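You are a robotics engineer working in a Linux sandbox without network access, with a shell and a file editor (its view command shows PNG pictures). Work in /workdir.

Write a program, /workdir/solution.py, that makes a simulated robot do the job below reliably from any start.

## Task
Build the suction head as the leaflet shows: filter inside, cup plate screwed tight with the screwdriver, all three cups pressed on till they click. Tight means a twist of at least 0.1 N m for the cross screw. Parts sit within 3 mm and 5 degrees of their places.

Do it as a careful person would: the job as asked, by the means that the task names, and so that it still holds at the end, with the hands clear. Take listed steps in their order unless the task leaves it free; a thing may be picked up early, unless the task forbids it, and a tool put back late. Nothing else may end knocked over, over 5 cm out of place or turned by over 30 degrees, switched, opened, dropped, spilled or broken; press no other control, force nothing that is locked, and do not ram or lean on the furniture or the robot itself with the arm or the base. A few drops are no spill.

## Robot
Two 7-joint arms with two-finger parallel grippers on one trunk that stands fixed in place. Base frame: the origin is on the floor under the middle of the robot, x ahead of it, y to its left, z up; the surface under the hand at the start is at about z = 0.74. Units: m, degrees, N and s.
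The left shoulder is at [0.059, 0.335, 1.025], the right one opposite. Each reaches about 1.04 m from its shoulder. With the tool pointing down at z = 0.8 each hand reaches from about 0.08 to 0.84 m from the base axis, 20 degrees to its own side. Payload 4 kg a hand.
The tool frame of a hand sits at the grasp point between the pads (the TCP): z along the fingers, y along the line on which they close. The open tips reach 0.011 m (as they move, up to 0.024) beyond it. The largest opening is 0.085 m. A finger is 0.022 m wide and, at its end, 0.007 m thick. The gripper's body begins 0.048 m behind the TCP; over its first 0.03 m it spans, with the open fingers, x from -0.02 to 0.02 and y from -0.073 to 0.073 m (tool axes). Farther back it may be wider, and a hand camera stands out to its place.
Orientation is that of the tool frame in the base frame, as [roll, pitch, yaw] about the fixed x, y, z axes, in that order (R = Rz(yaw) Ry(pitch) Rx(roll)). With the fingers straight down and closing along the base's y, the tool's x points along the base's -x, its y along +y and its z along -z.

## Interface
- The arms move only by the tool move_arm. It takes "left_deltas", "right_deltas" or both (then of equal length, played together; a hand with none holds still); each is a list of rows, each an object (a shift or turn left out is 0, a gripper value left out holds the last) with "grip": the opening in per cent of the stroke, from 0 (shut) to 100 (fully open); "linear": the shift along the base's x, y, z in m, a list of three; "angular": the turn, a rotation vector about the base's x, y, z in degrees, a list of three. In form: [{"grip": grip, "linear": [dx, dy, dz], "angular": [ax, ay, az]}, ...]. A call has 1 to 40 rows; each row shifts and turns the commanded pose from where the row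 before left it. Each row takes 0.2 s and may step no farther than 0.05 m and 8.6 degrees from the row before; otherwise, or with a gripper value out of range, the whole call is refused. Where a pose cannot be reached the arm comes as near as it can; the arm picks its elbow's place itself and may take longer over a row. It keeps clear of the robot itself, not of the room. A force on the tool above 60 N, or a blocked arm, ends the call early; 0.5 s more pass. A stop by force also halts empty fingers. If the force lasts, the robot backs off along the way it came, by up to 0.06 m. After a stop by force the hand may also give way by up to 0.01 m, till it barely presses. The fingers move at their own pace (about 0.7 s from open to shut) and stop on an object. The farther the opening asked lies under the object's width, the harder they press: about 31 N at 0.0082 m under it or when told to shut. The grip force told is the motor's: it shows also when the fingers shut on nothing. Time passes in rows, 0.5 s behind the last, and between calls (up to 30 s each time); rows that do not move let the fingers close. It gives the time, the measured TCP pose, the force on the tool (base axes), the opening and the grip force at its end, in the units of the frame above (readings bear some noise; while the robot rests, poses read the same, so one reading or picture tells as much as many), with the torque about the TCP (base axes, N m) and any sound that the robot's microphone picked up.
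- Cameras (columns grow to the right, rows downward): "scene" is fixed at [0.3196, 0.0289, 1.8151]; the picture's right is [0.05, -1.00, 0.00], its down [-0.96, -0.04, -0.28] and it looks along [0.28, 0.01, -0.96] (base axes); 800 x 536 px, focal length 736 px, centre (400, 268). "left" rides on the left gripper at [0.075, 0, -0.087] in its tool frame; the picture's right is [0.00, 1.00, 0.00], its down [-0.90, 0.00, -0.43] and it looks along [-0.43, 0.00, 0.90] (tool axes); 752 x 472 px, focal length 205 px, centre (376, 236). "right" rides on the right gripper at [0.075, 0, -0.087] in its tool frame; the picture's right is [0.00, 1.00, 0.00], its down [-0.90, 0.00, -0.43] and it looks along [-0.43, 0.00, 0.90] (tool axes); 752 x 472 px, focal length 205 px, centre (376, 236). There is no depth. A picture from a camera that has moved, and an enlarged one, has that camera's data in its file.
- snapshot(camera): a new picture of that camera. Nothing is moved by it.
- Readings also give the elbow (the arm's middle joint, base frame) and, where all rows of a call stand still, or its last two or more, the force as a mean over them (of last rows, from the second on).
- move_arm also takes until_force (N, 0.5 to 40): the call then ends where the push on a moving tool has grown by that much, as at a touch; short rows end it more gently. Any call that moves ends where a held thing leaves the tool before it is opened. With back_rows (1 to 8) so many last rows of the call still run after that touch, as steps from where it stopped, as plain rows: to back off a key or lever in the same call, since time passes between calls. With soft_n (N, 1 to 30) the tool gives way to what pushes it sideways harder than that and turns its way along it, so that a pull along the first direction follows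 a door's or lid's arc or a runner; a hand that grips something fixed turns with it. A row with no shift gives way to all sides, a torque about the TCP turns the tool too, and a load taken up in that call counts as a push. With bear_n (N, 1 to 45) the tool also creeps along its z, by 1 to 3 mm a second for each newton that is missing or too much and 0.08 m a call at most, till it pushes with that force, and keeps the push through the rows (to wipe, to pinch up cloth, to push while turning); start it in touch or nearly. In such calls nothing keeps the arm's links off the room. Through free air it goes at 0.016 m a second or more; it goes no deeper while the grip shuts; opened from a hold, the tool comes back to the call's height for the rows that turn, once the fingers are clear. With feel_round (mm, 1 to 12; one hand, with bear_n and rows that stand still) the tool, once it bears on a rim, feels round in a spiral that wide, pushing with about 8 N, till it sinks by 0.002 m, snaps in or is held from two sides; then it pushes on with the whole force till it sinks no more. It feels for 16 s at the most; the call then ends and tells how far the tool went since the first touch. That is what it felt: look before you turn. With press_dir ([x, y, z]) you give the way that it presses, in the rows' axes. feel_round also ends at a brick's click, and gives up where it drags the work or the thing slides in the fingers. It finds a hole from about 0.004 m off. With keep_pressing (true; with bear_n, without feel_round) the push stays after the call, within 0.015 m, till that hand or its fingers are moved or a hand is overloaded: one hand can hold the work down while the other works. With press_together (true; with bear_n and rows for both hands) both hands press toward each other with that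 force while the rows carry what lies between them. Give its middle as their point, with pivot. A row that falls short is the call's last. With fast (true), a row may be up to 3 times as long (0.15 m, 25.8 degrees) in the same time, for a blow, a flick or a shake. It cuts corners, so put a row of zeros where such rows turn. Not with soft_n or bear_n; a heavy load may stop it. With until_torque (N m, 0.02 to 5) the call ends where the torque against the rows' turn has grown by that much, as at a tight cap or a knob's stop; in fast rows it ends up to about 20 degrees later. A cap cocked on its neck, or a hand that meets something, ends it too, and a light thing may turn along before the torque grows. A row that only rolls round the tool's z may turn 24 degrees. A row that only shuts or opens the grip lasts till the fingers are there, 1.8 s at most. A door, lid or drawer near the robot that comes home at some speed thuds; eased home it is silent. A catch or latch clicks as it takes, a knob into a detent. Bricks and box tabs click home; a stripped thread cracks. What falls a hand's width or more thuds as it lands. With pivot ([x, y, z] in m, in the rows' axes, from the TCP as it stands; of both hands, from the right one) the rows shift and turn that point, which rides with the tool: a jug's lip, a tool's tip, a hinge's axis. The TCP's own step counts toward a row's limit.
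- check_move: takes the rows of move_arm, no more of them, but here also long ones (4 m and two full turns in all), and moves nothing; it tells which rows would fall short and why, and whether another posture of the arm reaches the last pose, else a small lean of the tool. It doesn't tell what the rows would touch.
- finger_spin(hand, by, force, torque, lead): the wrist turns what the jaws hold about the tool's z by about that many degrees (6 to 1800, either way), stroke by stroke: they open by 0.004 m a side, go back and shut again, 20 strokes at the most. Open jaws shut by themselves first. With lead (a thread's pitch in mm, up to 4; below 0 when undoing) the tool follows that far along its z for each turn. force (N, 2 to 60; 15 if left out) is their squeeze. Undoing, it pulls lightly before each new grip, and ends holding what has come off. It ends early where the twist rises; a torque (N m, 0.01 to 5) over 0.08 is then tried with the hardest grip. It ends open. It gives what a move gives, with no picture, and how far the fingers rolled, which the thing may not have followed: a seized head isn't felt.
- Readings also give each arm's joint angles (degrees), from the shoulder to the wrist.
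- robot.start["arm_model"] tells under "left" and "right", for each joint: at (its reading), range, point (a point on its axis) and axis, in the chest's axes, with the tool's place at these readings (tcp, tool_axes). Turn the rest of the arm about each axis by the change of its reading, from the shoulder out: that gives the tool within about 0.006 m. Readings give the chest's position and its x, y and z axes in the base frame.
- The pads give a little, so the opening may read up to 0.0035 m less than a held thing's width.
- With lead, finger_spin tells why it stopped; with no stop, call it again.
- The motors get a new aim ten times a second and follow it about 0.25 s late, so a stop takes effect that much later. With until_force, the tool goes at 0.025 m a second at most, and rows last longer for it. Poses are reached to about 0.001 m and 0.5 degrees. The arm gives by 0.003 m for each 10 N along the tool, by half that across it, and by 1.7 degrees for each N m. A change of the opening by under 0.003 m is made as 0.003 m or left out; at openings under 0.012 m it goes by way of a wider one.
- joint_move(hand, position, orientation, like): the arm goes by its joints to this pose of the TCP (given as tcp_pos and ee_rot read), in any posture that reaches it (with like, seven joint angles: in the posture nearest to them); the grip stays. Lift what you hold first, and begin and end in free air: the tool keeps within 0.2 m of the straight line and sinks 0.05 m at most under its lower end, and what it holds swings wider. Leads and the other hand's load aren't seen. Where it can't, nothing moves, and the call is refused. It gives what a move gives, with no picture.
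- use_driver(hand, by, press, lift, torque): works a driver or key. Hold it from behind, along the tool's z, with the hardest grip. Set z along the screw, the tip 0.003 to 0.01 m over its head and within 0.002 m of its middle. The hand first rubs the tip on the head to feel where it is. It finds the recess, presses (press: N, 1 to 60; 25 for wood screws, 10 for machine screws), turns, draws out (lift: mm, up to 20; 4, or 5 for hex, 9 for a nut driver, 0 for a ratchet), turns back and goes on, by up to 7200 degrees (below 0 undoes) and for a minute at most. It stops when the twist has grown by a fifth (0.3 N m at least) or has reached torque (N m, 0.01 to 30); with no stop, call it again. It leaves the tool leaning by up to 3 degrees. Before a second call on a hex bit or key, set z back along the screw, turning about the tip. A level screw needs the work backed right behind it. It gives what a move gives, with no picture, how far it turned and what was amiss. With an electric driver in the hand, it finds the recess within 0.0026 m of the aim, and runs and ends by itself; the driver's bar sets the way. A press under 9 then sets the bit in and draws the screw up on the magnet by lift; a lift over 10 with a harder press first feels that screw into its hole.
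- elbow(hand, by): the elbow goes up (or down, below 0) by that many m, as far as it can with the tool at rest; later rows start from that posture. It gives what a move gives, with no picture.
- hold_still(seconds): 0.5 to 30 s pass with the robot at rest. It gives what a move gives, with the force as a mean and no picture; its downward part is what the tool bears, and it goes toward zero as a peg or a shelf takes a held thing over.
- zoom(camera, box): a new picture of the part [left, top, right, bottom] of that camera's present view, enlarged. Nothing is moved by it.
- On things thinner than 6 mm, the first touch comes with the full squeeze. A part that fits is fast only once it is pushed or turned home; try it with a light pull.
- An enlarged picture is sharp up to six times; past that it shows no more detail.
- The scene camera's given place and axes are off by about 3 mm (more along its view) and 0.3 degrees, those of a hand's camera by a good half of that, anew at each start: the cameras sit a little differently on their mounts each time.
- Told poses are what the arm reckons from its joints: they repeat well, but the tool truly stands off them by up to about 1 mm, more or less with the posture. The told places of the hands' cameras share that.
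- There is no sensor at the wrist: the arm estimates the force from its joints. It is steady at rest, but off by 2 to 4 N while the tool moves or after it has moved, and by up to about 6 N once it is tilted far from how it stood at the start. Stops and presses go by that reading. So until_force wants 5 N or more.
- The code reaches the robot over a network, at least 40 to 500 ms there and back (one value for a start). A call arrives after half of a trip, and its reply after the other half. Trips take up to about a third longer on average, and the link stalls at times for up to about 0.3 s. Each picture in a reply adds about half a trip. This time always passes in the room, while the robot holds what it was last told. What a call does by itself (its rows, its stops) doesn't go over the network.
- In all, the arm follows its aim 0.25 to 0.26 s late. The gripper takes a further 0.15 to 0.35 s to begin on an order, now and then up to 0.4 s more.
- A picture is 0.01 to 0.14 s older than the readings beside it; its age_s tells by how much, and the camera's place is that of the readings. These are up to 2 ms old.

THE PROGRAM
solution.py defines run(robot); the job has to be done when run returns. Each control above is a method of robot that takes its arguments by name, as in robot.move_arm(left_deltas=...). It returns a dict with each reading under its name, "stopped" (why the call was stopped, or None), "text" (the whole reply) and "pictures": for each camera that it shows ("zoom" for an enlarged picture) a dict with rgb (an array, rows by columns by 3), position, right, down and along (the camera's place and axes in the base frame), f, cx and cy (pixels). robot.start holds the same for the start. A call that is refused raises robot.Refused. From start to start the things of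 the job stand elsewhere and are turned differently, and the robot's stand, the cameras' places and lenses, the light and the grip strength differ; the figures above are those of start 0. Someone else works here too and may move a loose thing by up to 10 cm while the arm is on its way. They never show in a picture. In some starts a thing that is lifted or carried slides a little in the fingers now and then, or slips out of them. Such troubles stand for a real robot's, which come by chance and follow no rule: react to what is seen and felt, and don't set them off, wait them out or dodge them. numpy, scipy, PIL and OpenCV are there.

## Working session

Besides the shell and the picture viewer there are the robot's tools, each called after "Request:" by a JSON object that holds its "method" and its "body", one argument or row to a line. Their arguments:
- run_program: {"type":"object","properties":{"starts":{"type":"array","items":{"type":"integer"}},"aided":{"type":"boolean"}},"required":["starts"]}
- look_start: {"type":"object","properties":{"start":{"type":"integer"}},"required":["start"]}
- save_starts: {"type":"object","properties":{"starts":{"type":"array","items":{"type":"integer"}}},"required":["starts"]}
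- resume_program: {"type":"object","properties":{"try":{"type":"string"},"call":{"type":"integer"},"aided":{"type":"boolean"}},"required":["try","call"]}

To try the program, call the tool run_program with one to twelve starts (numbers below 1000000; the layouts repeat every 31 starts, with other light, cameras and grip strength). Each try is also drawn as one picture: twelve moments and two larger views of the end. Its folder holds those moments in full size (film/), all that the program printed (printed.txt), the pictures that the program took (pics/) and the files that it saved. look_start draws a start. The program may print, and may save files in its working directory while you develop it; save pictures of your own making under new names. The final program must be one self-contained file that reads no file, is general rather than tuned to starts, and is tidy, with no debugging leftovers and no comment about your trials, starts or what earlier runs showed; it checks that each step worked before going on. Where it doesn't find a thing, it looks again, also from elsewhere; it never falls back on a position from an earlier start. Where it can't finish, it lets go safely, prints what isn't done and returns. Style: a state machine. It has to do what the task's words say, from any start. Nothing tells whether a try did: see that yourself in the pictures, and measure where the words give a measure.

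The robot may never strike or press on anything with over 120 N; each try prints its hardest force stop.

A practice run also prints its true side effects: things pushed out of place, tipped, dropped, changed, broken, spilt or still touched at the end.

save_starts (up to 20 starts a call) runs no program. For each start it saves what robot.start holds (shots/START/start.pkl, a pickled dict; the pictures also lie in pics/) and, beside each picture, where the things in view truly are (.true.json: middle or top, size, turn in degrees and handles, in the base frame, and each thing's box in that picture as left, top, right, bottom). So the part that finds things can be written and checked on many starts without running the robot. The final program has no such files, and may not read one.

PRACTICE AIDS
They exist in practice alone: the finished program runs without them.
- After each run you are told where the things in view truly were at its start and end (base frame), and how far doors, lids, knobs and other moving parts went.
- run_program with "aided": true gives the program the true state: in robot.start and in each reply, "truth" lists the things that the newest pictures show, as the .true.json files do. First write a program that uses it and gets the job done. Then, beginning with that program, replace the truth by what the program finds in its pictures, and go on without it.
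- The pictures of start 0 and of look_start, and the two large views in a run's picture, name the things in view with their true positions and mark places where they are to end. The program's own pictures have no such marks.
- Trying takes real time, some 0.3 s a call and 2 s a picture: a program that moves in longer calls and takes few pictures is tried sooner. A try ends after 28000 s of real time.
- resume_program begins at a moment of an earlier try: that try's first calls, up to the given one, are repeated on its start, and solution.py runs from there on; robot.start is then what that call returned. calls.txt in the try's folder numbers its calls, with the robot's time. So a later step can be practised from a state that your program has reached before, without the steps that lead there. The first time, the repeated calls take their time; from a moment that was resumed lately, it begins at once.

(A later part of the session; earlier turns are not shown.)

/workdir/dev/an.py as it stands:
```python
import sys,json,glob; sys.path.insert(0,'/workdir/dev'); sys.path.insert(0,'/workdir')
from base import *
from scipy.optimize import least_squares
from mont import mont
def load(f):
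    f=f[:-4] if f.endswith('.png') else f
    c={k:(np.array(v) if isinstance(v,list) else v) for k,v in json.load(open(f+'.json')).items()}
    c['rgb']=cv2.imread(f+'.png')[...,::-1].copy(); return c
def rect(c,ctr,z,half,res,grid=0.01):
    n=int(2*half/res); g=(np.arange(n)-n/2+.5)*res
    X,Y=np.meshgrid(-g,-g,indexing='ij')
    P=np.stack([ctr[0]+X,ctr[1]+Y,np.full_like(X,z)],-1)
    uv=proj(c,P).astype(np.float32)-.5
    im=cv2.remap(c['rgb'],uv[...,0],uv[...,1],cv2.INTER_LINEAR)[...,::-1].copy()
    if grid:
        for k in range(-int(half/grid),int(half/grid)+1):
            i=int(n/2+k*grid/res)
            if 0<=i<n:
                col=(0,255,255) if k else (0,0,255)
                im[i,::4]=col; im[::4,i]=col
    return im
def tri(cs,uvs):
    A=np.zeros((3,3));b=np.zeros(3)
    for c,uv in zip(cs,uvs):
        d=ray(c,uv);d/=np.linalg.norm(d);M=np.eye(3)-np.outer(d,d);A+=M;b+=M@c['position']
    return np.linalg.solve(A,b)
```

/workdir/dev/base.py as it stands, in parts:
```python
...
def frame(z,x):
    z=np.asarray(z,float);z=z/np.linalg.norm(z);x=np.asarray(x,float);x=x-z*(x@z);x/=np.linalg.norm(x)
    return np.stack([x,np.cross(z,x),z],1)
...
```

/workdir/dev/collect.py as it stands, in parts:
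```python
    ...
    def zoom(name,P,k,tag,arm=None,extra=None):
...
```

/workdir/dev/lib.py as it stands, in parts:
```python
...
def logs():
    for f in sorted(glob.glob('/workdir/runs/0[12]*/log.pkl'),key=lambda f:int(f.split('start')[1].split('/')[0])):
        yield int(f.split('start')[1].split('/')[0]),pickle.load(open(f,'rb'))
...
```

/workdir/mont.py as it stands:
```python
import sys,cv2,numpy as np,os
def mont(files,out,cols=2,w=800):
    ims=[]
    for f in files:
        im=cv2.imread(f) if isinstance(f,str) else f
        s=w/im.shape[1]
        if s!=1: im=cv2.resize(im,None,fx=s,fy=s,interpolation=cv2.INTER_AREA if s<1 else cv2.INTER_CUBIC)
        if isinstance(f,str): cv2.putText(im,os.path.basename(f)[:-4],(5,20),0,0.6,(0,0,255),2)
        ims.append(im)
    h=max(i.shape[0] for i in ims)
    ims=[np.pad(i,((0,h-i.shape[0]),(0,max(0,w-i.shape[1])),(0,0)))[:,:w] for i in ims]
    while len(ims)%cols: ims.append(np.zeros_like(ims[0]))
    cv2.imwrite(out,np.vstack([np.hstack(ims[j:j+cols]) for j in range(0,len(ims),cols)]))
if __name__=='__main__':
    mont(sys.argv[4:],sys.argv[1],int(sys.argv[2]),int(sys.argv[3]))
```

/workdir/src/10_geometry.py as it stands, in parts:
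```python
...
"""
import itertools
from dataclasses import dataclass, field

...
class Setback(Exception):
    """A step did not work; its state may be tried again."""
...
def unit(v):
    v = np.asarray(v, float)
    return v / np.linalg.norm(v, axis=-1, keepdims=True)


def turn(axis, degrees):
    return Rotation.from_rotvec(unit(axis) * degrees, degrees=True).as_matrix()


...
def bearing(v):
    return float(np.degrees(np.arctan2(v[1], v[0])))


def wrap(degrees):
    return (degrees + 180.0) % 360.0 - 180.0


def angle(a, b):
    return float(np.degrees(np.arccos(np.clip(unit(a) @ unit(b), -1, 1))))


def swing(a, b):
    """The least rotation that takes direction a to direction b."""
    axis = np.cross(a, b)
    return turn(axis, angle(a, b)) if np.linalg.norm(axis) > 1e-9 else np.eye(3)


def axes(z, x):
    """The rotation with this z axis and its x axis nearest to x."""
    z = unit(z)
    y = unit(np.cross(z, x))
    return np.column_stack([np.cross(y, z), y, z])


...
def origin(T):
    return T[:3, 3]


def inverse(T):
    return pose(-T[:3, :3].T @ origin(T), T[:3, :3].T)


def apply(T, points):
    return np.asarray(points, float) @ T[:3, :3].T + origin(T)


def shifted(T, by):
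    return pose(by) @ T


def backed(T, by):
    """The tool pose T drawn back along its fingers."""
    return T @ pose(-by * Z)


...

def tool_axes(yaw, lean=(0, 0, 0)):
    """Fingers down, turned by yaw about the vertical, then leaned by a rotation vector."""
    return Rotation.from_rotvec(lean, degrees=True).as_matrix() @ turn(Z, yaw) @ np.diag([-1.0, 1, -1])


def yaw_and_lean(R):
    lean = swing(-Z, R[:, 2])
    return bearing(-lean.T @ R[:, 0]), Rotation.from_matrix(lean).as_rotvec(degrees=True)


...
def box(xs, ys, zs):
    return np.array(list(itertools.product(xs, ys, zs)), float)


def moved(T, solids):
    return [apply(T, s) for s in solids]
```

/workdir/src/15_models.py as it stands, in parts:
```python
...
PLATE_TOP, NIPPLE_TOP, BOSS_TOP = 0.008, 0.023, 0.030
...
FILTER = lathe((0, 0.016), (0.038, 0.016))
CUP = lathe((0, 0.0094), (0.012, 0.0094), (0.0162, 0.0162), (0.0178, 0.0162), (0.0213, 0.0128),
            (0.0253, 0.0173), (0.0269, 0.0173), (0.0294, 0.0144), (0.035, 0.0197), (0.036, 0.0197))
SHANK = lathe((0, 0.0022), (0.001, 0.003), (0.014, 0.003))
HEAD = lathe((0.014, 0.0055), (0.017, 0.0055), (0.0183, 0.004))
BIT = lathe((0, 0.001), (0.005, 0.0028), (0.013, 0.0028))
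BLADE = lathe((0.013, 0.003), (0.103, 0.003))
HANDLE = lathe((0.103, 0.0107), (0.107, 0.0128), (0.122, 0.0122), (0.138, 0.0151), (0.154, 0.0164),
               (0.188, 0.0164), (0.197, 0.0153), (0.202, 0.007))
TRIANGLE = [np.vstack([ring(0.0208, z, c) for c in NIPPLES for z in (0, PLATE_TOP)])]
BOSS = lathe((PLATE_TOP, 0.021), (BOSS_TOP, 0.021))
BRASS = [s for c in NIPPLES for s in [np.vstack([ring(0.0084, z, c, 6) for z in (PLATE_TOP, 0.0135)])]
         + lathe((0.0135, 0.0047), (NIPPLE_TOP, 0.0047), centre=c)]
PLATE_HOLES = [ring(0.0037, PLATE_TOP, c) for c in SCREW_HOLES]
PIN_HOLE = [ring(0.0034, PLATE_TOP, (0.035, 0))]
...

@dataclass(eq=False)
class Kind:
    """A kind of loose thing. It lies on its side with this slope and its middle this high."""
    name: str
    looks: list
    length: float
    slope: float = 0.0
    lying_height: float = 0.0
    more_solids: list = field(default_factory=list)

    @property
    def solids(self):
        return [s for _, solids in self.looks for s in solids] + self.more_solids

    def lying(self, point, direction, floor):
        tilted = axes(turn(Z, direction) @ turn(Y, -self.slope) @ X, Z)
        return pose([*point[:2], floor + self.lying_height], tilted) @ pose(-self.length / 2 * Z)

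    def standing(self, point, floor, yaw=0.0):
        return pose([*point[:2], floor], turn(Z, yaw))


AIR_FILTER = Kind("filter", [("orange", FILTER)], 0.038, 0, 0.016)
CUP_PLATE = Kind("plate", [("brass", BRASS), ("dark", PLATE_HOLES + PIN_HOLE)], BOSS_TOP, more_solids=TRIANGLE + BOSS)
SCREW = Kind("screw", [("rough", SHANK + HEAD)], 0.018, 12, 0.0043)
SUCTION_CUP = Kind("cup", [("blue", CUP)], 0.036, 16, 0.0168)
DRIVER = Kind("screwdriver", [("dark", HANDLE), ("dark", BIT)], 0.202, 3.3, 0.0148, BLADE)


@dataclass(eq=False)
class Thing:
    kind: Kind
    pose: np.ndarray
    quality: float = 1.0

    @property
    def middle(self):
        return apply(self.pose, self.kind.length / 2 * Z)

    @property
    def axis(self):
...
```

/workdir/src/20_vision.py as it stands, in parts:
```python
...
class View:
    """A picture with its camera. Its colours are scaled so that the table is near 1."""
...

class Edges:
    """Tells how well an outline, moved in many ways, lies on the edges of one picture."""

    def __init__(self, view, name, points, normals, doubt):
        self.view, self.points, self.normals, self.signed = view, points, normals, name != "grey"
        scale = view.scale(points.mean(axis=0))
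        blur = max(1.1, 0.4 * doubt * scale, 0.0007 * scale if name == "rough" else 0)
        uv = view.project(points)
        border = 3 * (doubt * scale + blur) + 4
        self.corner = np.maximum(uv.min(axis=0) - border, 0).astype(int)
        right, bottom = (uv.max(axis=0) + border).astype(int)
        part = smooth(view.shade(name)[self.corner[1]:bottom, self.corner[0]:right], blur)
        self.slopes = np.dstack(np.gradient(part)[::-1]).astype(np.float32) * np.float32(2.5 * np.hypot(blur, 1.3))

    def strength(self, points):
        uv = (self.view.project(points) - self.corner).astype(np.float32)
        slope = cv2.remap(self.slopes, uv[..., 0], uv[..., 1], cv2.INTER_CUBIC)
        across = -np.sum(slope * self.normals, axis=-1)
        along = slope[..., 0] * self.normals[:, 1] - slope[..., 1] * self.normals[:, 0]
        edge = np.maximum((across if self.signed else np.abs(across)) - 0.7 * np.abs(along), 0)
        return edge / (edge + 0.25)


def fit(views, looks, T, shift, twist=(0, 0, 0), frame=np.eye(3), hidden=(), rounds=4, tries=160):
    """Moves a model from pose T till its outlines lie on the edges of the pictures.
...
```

View /workdir/v/a.png

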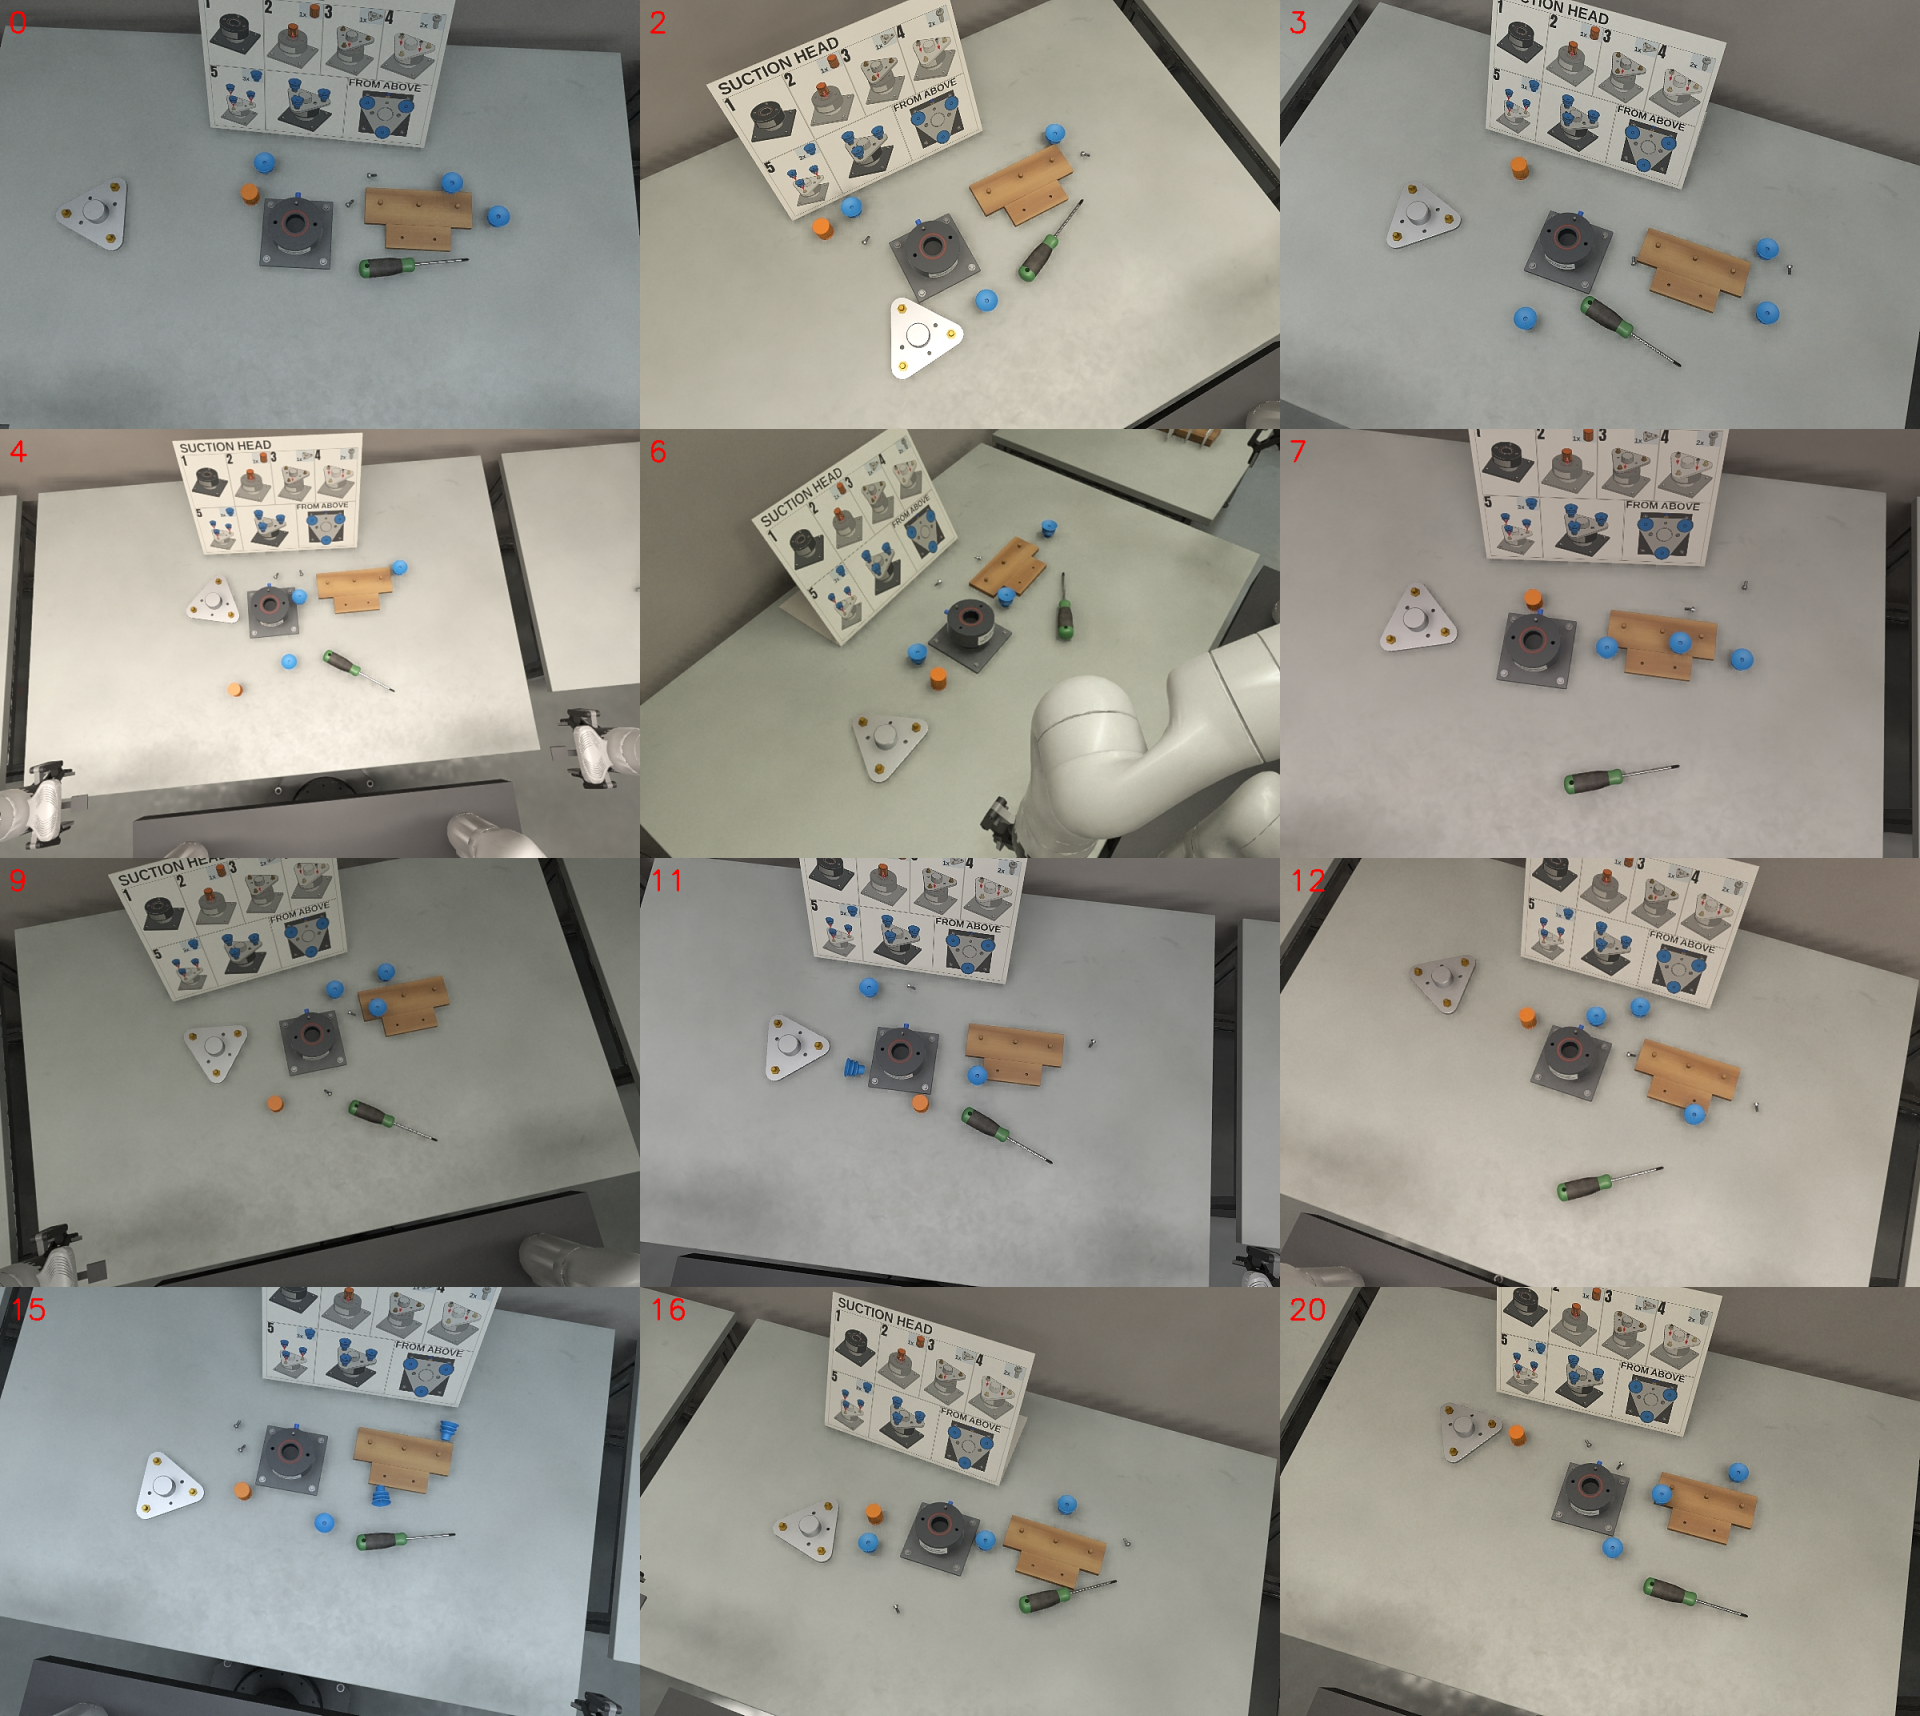

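```bash
cd /workdir/dev && cat h1.py && python3 - <<'E'
from lib import *
import collections
S={'left':np.array([0.059,0.335,1.025]),'right':np.array([0.059,-0.335,1.025])}
for s,log in logs():
    out=[]
    for l in log:
        if l['tool'] is None if 'tool' in l else True: continue
        n=l['cam']; side=1 if n=='left' else -1; T=l['tool']; q=l['rd'][n+'_joint angles']; E=np.array(l['rd'][n+'_elbow'])
        W=origin(backed(T,WRIST)); way=W-S[n]; d=np.linalg.norm(way)
        dip=np.degrees(np.arccos((d*d+0.3143**2-0.4208**2)/(2*d*0.3143))); f=turn(np.cross(Z,way),dip)@unit(way)
        j7=wrap(180+side*np.degrees(np.arctan2(f@T[:3,1],-f@T[:3,0]))); f2=unit(W-E); j7b=wrap(180+side*np.degrees(np.arctan2(f2@T[:3,1],-f2@T[:3,0])))
        out.append((n[0],round(wrap(q[6]-j7)),round(wrap(q[6]-j7b)),round(q[5]-angle(f,T[:3,2]))))
        if l['tag']=='fingers' and s in(0,2,16): print(s,n,q,E)
    print(s,' '.join('%s%d/%d/%d'%o for o in out[::2]))
E
head -5 /workdir/runs/020_start0/printed.txt
```

```text
from an import *
import pickle
ims=[]
for s in range(21):
    c=load(f'/workdir/shots/{s}/pics/000_scene.png')
    res=0.001; ctr=(0.6,0.08); half=0.2
    im=rect(c,ctr,0.816,half,res,0).astype(np.float32)
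    red=(im[...,2]-im[...,1])/(im.sum(2)/3+20)
    k=np.zeros((71,71),np.float32); r=np.hypot(*np.mgrid[-35:36,-35:36]); k[(r>20.5)&(r<24)]=1; k/=k.sum(); k2=((r>26)&(r<30)|(r<18)&(r>14)).astype(np.float32); k-=k2/k2.sum()
    sc=cv2.filter2D(np.clip(red,-0.1,0.35),-1,k); i,j=np.unravel_index(sc.argmax(),sc.shape)
    H=np.array([ctr[0]+half-(i+.5)*res,ctr[1]+half-(j+.5)*res])
    dl=[np.hypot(*(H+[0,d]-[0.059,0.335])) for d in(0.035,-0.035)]; dr=[np.hypot(*(H+[0,d]-[0.059,-0.335])) for d in(0.035,-0.035)]
    print(s,H,'%.2f'%sc.max(),'L',np.round(dl,3),'R',np.round(dr,3),'cam',c['position'],c['f'])
    ims.append(rect(c,H+[0.05,-0.05],0.745,0.3,0.0015,0.1))
mont(ims,'/workdir/v/a.png',5,400)
for s in range(21):
  for t in json.load(open(f'/workdir/shots/{s}/pics/000_scene.true.json'))['things']:
    if t['name']=='cross screw' and (t['centre'][2]!=0.744 or t['tilt']!=78): print(s,t)
0 left [-9.7, 21.5, -33.2, 125.8, 19.3, 37.4, 112.8] [0.208  0.3619 1.417 ]
0 right [-20.2, 25.9, -48.0, 125.0, 29.8, 40.9, 101.7] [ 0.2259 -0.3988  1.4049]
0 l-20/2/2 l-17/1/4 l4/1/0 l-15/1/3 l-14/1/3 l-8/1/1 r-13/1/4 r-13/1/4 r-30/1/11 r-16/1/6 r-25/1/9
2 left [-24.4, 28.7, -55.1, 125.0, 35.2, 43.3, 95.9] [0.2367 0.419  1.3957]
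2 right [-16.0, 24.0, -41.8, 125.2, 25.0, 39.2, 106.8] [ 0.219  -0.383   1.4109]
2 l-36/2/7 l-24/1/9 l-9/1/1 l-12/1/4 l-16/1/6 l-12/1/3 l-36/1/13 r-27/1/8 r-27/1/7 r-14/1/3 r-20/1/5
3 l-2/2/0 l-10/1/1 l8/1/1 l-9/1/1 l-5/1/1 l-17/1/2 l-8/1/1 r-11/1/3 r-19/1/6 r-10/1/2
4 l-35/1/7 l-21/1/8 l-7/1/1 l-17/1/6 l-38/1/12 l-14/1/5 l-36/1/15 l-16/1/6 l-15/1/6 r-24/1/5 r-11/1/3
6 l-32/1/6 l-26/1/9 l-4/1/0 l-25/1/7 l-27/1/8 l-21/1/7 l-13/1/4 l-21/1/7 r-28/1/8 r-11/1/3 r-22/1/6
7 l-9/2/0 l-8/1/1 l8/1/1 l-8/1/1 l-5/1/0 r-15/1/6 r-42/1/17 r-20/1/10 r-14/1/6 r-26/1/12 r-15/1/7
9 l-14/2/1 l-13/1/2 l6/1/0 l-13/1/2 l-19/2/3 l-20/1/4 r-12/1/4 r-19/1/7 r-40/1/13 r-22/1/8 r-14/1/5
11 l-11/2/1 l-11/1/1 l10/2/1 l-10/1/1 l-13/1/2 l-6/1/0 l-6/1/0 l-16/1/3 r-25/1/9 r-35/1/11 r-21/1/8
12 l-15/2/1 l-15/1/3 l7/1/0 l-9/1/1 l-12/1/2 l-7/1/1 r-14/1/5 r-15/1/5 r-40/1/14 r-31/1/11 r-27/1/10
15 l-14/2/1 l-10/1/1 l3/1/-1 l-21/1/4 l-11/1/2 l-16/1/4 l-21/1/5 r-23/1/6 r-20/1/5 r-24/1/5 r-9/1/2
16 left [-12.5, 22.8, -37.4, 125.2, 22.3, 38.7, 109.5] [0.2149 0.371  1.4141]
16 right [-8.8, 21.4, -32.0, 125.1, 18.3, 38.1, 113.8] [ 0.208  -0.359   1.4179]
16 l-22/2/3 l-19/1/5 l2/1/0 l-22/1/4 l-21/1/5 l-24/1/5 l-28/1/6 r-13/1/3 r-9/1/2 r-21/1/5 r-11/1/3
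20 l-10/2/1 l-9/1/1 l8/1/0 l-6/1/1 l-4/1/0 l-6/1/0 l-5/1/0 l-13/1/2 r-5/1/0 r-16/2/2 r-7/1/1
left [-50.2, 0.5, -8.2, 125.7, 0.3, 53.9, 131.7] [0.0581, 0.336, 1.446]
right [-72.5, 1.3, -31.0, 125.1, 1.1, 53.9, 131.1] [0.056, -0.3381, 1.446]
H [0.5945 0.0855 0.815 ]
```

```bash
cd /workdir && cp -r src src_v0 && python3 - <<'E'
import re
p='src/10_geometry.py'; s=open(p).read()
s=s.replace('''import itertools
from dataclasses''','''import functools
import itertools
from collections import Counter
from dataclasses''')
s=s.replace('''    return Rotation.from_rotvec(unit(axis) * degrees, degrees=True).as_matrix()
''','''    return cv2.Rodrigues(unit(axis) * np.radians(degrees))[0]


def rotation_vector(R):
    return Rotation.from_matrix(R).as_rotvec(degrees=True)
''')
s=s.replace('''    return Rotation.from_rotvec(lean, degrees=True).as_matrix() @ turn(Z, yaw) @ np.diag([-1.0, 1, -1])
''','''    return cv2.Rodrigues(np.radians(lean))[0] @ turn(Z, yaw) @ np.diag([-1.0, 1, -1])
''')
s=s.replace("Rotation.from_matrix(lean).as_rotvec(degrees=True)","rotation_vector(lean)")
s=s.replace('''def backed(T, by):''','''def raised(T, by):
    return shifted(T, by * Z)


def backed(T, by):''')
s=s.replace('''def tool_axes(''','''def difference(A, B):
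    """The distance and the angle between two poses."""
    cosine = (np.sum(A[:3, :3] * B[:3, :3]) - 1) / 2
    return float(np.linalg.norm(origin(A) - origin(B))), float(np.degrees(np.arccos(np.clip(cosine, -1, 1))))


def near(A, B, distance, degrees):
    return all(np.less(difference(A, B), (distance, degrees)))


def tool_axes(''')
open(p,'w').write(s)

p='src/15_models.py'; s=open(p).read()
i=s.index('@dataclass(eq=False)\nclass Kind')
s=s[:i]+'''@dataclass(eq=False)
class Kind:
    """A kind of loose thing: its looks, how it is gripped, and how it lies on its side."""
    name: str
    count: int
    looks: list
    length: float
    width: float
    grip_at: float
    grip_depth: float
    slope: float = 0.0
    lying_height: float = 0.0
    more_solids: list = field(default_factory=list)

    @property
    def solids(self):
        return [s for _, solids in self.looks for s in solids] + self.more_solids

    @property
    def radius(self):
        return float(np.linalg.norm(np.vstack(self.solids) - self.length / 2 * Z, axis=1).max())

    def lying(self, point, direction, floor):
        tilted = axes(turn(Z, direction) @ turn(Y, -self.slope) @ X, Z)
        return pose([*point[:2], floor + self.lying_height], tilted) @ pose(-self.length / 2 * Z)

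    def standing(self, point, floor, yaw=0.0):
        return pose([*point[:2], floor], turn(Z, yaw))


AIR_FILTER = Kind("filter", 1, [("orange", FILTER)], length=0.038,
                  width=0.032, grip_at=0.033, grip_depth=0.006, lying_height=0.016)
CUP_PLATE = Kind("plate", 1, [("brass", BRASS), ("dark", PLATE_HOLES + PIN_HOLE)], length=BOSS_TOP,
                 width=0.042, grip_at=0.021, grip_depth=0.009, more_solids=TRIANGLE + BOSS)
SCREW = Kind("screw", 2, [("rough", SHANK + HEAD)], length=0.018,
             width=0.011, grip_at=0.0157, grip_depth=0.0, slope=12, lying_height=0.0043)
SUCTION_CUP = Kind("cup", 3, [("blue", CUP)], length=0.036,
                   width=0.039, grip_at=0.031, grip_depth=0.014, slope=16, lying_height=0.0168)
DRIVER = Kind("screwdriver", 1, [("dark", HANDLE), ("dark", BIT)], length=0.202,
              width=0.006, grip_at=0.085, grip_depth=0.007, slope=3.3, lying_height=0.0148, more_solids=BLADE)
KINDS = (AIR_FILTER, CUP_PLATE, SCREW, SUCTION_CUP, DRIVER)


@dataclass(eq=False)
class Thing:
    kind: Kind
    pose: np.ndarray
    quality: float = 1.0

    def along(self, length):
        return apply(self.pose, length * Z)

    @property
    def middle(self):
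        return self.along(self.kind.length / 2)

    @property
    def axis(self):
        return self.pose[:3, 2]

    @property
    def upright(self):
        return self.axis[2] > 0.8

    @property
    def solids(self):
        return moved(self.pose, self.kind.solids)
'''
open(p,'w').write(s)

p='src/20_vision.py'; s=open(p).read()
s=s.replace('''class Edges:''','''class Camera:
    """One of the robot's cameras. Its place and error are told in the frame of what carries it."""

    def __init__(self, robot, name, carrier=np.eye(4)):
        self.robot, self.name = robot, name
        picture = robot.snapshot(camera=name)["pictures"][name]
        directions = np.transpose([picture[k] for k in ("right", "down", "along")])
        self.place = inverse(carrier) @ pose(picture["position"], directions)
        self.f, self.centre = picture["f"], np.array([picture["cx"], picture["cy"]])
        self.size = np.array(picture["rgb"].shape[1::-1])
        self.white, self.error = np.ones(3), np.zeros(3)

    def look(self, point=None, radius=None, carrier=np.eye(4), hidden=()):
        """A new picture: the whole view, or enlarged so that it shows this radius round the point."""
        error = carrier[:3, :3] @ self.error
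        if point is None:
            picture = self.robot.snapshot(camera=self.name)["pictures"][self.name]
        else:
            seen = apply(inverse(carrier @ self.place), point - error)
            scale = self.f / max(seen[2], 0.02)
            half = self.size * np.clip(radius * scale / self.size[1], 1 / 12, 1 / 2.02)
            middle = np.clip(self.centre + scale * seen[:2], half, self.size - half)
            corners = np.r_[middle - half, middle + half].tolist()
            picture = self.robot.zoom(camera=self.name, box=corners)["pictures"]["zoom"]
        return View(picture, self.white, error, hidden)

    def balance(self, view):
        """Takes the commonest colour of a picture, the table's, as white."""
        self.white = self.white * np.median(view.rgb.reshape(-1, 3), axis=0)


class Edges:''')
open(p,'w').write(s)
E
cat > src/30_arm.py <<'E'

# ------------------------------------------------------------------------- arms

STROKE = 0.085
UPPER_ARM, FOREARM, WRIST = 0.4208, 0.3143, 0.3095
PAD_HALF_WIDTH, PAD_CORNER = 0.0109, 0.0047


def fingertip(opening):
    """How far the fingertips reach beyond the TCP."""
    return 0.024 - 0.057 * (1 - np.sqrt(1 - (opening / 0.114 - 0.088) ** 2))


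def pad(opening):
    """The outline of a finger's pad, halfway between the fingers in the tool frame."""
    tip, arc = fingertip(opening), np.radians(np.linspace(0, 90, 7))
    half = np.column_stack([PAD_HALF_WIDTH - PAD_CORNER * (1 - np.cos(arc)), 0 * arc, tip - PAD_CORNER * (1 - np.sin(arc))])
    half = np.vstack([[PAD_HALF_WIDTH, 0, tip - 0.0372], half])
    return np.vstack([half, half[::-1] * [-1, 1, 1]])


def hand_boxes(opening):
    """The hand as boxes (low corner, high corner) in the tool frame: six of the fingers, then the rest."""
    tip, w = fingertip(opening), opening / 2
    fingers = [((-0.011, w, tip - 0.006), (0.011, w + 0.0075, tip)),
               ((-0.0115, w, tip - 0.034), (0.0115, w + 0.014, tip - 0.006)),
               ((-0.02, w, tip - 0.058), (0.02, w + 0.032, tip - 0.034))]
    fingers += [((a[0], -b[1], a[2]), (b[0], -a[1], b[2])) for a, b in fingers]
    knuckles = max(0.063, w + 0.031)
    return np.array(fingers + [((-0.02, -knuckles, -0.095), (0.02, knuckles, min(tip - 0.052, -0.03))),
                               ((-0.04, -0.042, -0.15), (0.04, 0.042, -0.078)),
                               ((0.04, -0.02, -0.125), (0.1, 0.02, -0.078)),
                               ((-0.07, -0.05, -0.2), (0.085, 0.05, -0.135)),
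                               ((-0.05, -0.05, -0.36), (0.05, 0.05, -0.2))])


@functools.lru_cache
def hand_points(opening):
    """Points all over the hand's surface, in the tool frame."""
    points = []
    for low, high in hand_boxes(opening):
        spacing = 0.003 + 0.07 * (0.024 - high[2])
        lines = [np.linspace(a, b, int((b - a) / spacing) + 2) for a, b in zip(low, high)]
        grid = np.stack(np.meshgrid(*lines), axis=-1).reshape(-1, 3)
        points.append(grid[np.any(np.isclose(grid, low) | np.isclose(grid, high), axis=1)])
    points, outline = np.vstack(points), pad(opening)[:8]
    at_tips = points[:, 2] > outline[1, 2]
    width = np.interp(points[at_tips, 2], outline[:, 2], outline[:, 0])
    points[at_tips, 0] = np.clip(points[at_tips, 0], -width, width)
    return points


def eased(steps):
    """The shares of a way of so many steps, row by row, with a gentle start and end."""
    n = int(np.ceil(steps)) + 2
    pace = np.minimum(2.5, np.minimum(np.arange(1, n + 1), np.arange(n, 0, -1)))
    return np.cumsum(pace) / pace.sum()


class Arm:
    """One arm: its readings, its commanded pose (aim), its camera, and its load in the tool frame."""

    def __init__(self, robot, name, readings):
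        self.robot, self.name, self.readings = robot, name, readings
        self.side = 1 if name == "left" else -1
        self.shoulder = np.array([0.059, 0.335 * self.side, 1.025])
        self.parking = pose([0.28, 0.55 * self.side, 0.95], tool_axes(90 * self.side))
        self.camera = Camera(robot, name, self.pose)
        self.aim, self.load, self.at_rest = self.pose, None, True

    def read(self, key):
        return self.readings[f"{self.name}_{key}"]

    @property
    def pose(self):
        return pose(self.read("tcp_pos"), Rotation.from_euler("xyz", self.read("ee_rot"), degrees=True).as_matrix())

    @property
    def opening(self):
        return self.read("opening")

    @property
    def held(self):
        """The load in the base frame."""
        return Thing(self.load.kind, self.pose @ self.load.pose)

    def points(self):
        """Points all over the hand and its load, in the tool frame."""
        return np.vstack([hand_points(round(self.opening, 3)), *(self.load.solids if self.load else [])])

    # Reach

    def posture(self, T):
        """For a tool pose: the arm's stretch, the wrist's bend and roll, and the yaw that centres the last joint."""
        way = origin(T) - WRIST * T[:3, 2] - self.shoulder
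        stretch = np.linalg.norm(way)
        dip = np.arccos(np.clip((stretch ** 2 + FOREARM ** 2 - UPPER_ARM ** 2) / (2 * stretch * FOREARM), -1, 1))
        forearm = turn([-way[1], way[0], 0], np.degrees(dip)) @ way
        roll = wrap(bearing(swing(T[:3, 2], -Z) @ forearm) - bearing(way))
        return stretch, angle(forearm, T[:3, 2]), roll, bearing(way) + roll + 163 * self.side

    def strain(self, T):
        """How awkward a tool pose is for this arm: 0 if easy, infinite if out of reach."""
        stretch, bend, roll, middle = self.posture(T)
        last_joint = abs(wrap(yaw_and_lean(T[:3, :3])[0] - middle))
        if not (0.3 < stretch < 0.724 and 22 < bend < 114 and abs(roll) < 125 and last_joint < 155):
            return np.inf
        return sum(max(0, excess) for excess in ((stretch - 0.69) / 0.015, (45 - bend) / 10, (bend - 100) / 7,
                                                 (abs(roll) - 90) / 15, (last_joint - 115) / 15))

    def within_reach(self, T):
        """The pose, drawn level toward the shoulder as far as the arm's length asks."""
        way = origin(backed(T, WRIST)) - self.shoulder
        excess = np.hypot(*way[:2]) - np.sqrt(0.722 ** 2 - way[2] ** 2)
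        return shifted(T, -max(0, excess) * unit(way * [1, 1, 0]))

    def path(self, goals, step=0.04, turn_step=7.0):
        """Poses in short steps from the aim through the goals; long turns go the way that the last joint allows."""
        poses, T = [], self.aim
        for goal in goals:
            (yaw, lean), (new_yaw, new_lean) = yaw_and_lean(T[:3, :3]), yaw_and_lean(goal[:3, :3])
            spin, way = wrap(new_yaw - yaw), origin(goal) - origin(T)
            if abs(spin) > 5 or np.linalg.norm(way) > 0.1:
                middle, new_middle = self.posture(T)[3], self.posture(goal)[3]
                spin = new_middle + wrap(new_yaw - new_middle) - middle - wrap(yaw - middle)
            steps = max(np.linalg.norm(way) / step, (abs(spin) + np.linalg.norm(new_lean - lean)) / turn_step)
            if steps > 1e-3:
                poses += [pose(origin(T) + k * way, tool_axes(yaw + k * spin, lean + k * (new_lean - lean)))
                          for k in eased(steps)]
            T = goal
        return poses or [T]

    def rows(self, poses):
        return [{"linear": (origin(b) - origin(a)).tolist(), "angular": rotation_vector(b[:3, :3] @ a[:3, :3].T).tolist()}
                for a, b in zip([self.aim] + poses, poses)]

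    def can_follow(self, goals):
        """Asks the robot whether the whole way through the goals is in reach."""
        poses = self.path(goals)
        poses = poses[::-1][::len(poses) // 40 + 1][::-1]
        try:
            reply = self.robot.check_move(**{self.name + "_deltas": self.rows(poses)})
        except self.robot.Refused:
            return False
        return "every row is in reach" in reply["text"]

    # Moves

    def call(self, tool, **arguments):
        try:
            reply = getattr(self.robot, tool)(**arguments)
        except self.robot.Refused as refusal:
            raise Setback(f"the robot refused {tool}: {refusal}")
        self.readings.update(reply)
        self.at_rest = tool == "hold_still"
        if reply["stopped"] or "hand" in arguments or "bear_n" in arguments:
            self.aim = self.pose
        if self.load and self.opening < 0.002:
            name, self.load = self.load.kind.name, None
            raise Setback(f"the {name} slipped out of the {self.name} hand")
        return reply

    def play(self, rows, **options):
        return self.call("move_arm", **{self.name + "_deltas": rows}, **options)

    def move(self, *goals, step=0.04, turn_step=7.0, **options):
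        """Moves through the goals; returns why it was stopped, or None."""
        poses = self.path(goals, step, turn_step)
        for first in range(0, len(poses), 40):
            part = poses[first:first + 40]
            rows, self.aim = self.rows(part), part[-1]
            stop = self.play(rows, **options)["stopped"]
            if stop or not near(self.pose, part[-1], 0.006, 3):
                self.aim = self.pose
                return stop or "it fell short"
        return None

    def go(self, *goals, **options):
        stop = self.move(*goals, **options)
        if stop:
            raise Setback(f"the {self.name} hand was stopped: {stop}")

    def rest(self):
        if not self.at_rest:
            self.call("hold_still", seconds=0.6)

    def go_exactly(self, goal):
        """A short move that makes up for what the measured pose is off the commanded one."""
        self.rest()
        self.go(goal @ inverse(self.pose) @ self.aim, step=0.01, turn_step=4)

    def lift(self, height, step=0.015):
        self.go(self.within_reach(raised(self.aim, height)) if height > 0.02 else raised(self.aim, height), step=step)

    def lower(self, depth, force=6.0, step=0.002):
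        """Goes down gently; returns whether the hand or its load touched something on the way."""
        return bool(self.move(raised(self.aim, -depth), step=step, until_force=force))

    def grip(self, opening):
        self.play([{"grip": float(np.clip(100 * opening / STROKE, 0, 100))}])

    def let_go(self, opening):
        self.load = None
        self.grip(opening)

    # Looks

    def look(self, point=None, radius=None):
        self.rest()
        fingers = [box(*corners.T) for corners in hand_boxes(self.opening)[:6]]
        return self.camera.look(point, radius, self.pose, moved(self.pose, fingers))

    def unwind(self):
        """Takes the arm by its joints into its working posture, over the table's near side."""
        self.call("joint_move", hand=self.name, position=[0.36, 0.24 * self.side, 0.95],
                  orientation=[180, 0, wrap(180 + 30 * self.side)], like=[-10, 18, -30, 120, 15, 45, 115])

    def calibrate(self):
        """Learns the table's colour and, from the open fingers' outline, where the camera truly sits."""
        self.grip(STROKE)
        self.lift(-0.09, step=0.03)
        self.camera.balance(self.look(apply(self.pose, [0.05, 0, 0.1]), 0.05))
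        view = self.camera.look(origin(self.pose), 0.05, self.pose)
        pads = [np.vstack([pad(STROKE) + side * y * Y for y in (0.0425, 0.049)]) for side in (1, -1)]
        seen, quality = fit([view], [("dark", pads)], self.pose, (0.002, 0.002, 0.003), frame=self.pose[:3, :3], rounds=5)
        if quality < 0.4:
            raise Setback(f"the {self.name} camera does not show the fingers")
        self.camera.error = self.camera.error - origin(inverse(self.pose) @ seen)
E
```

```text
(no output)
```

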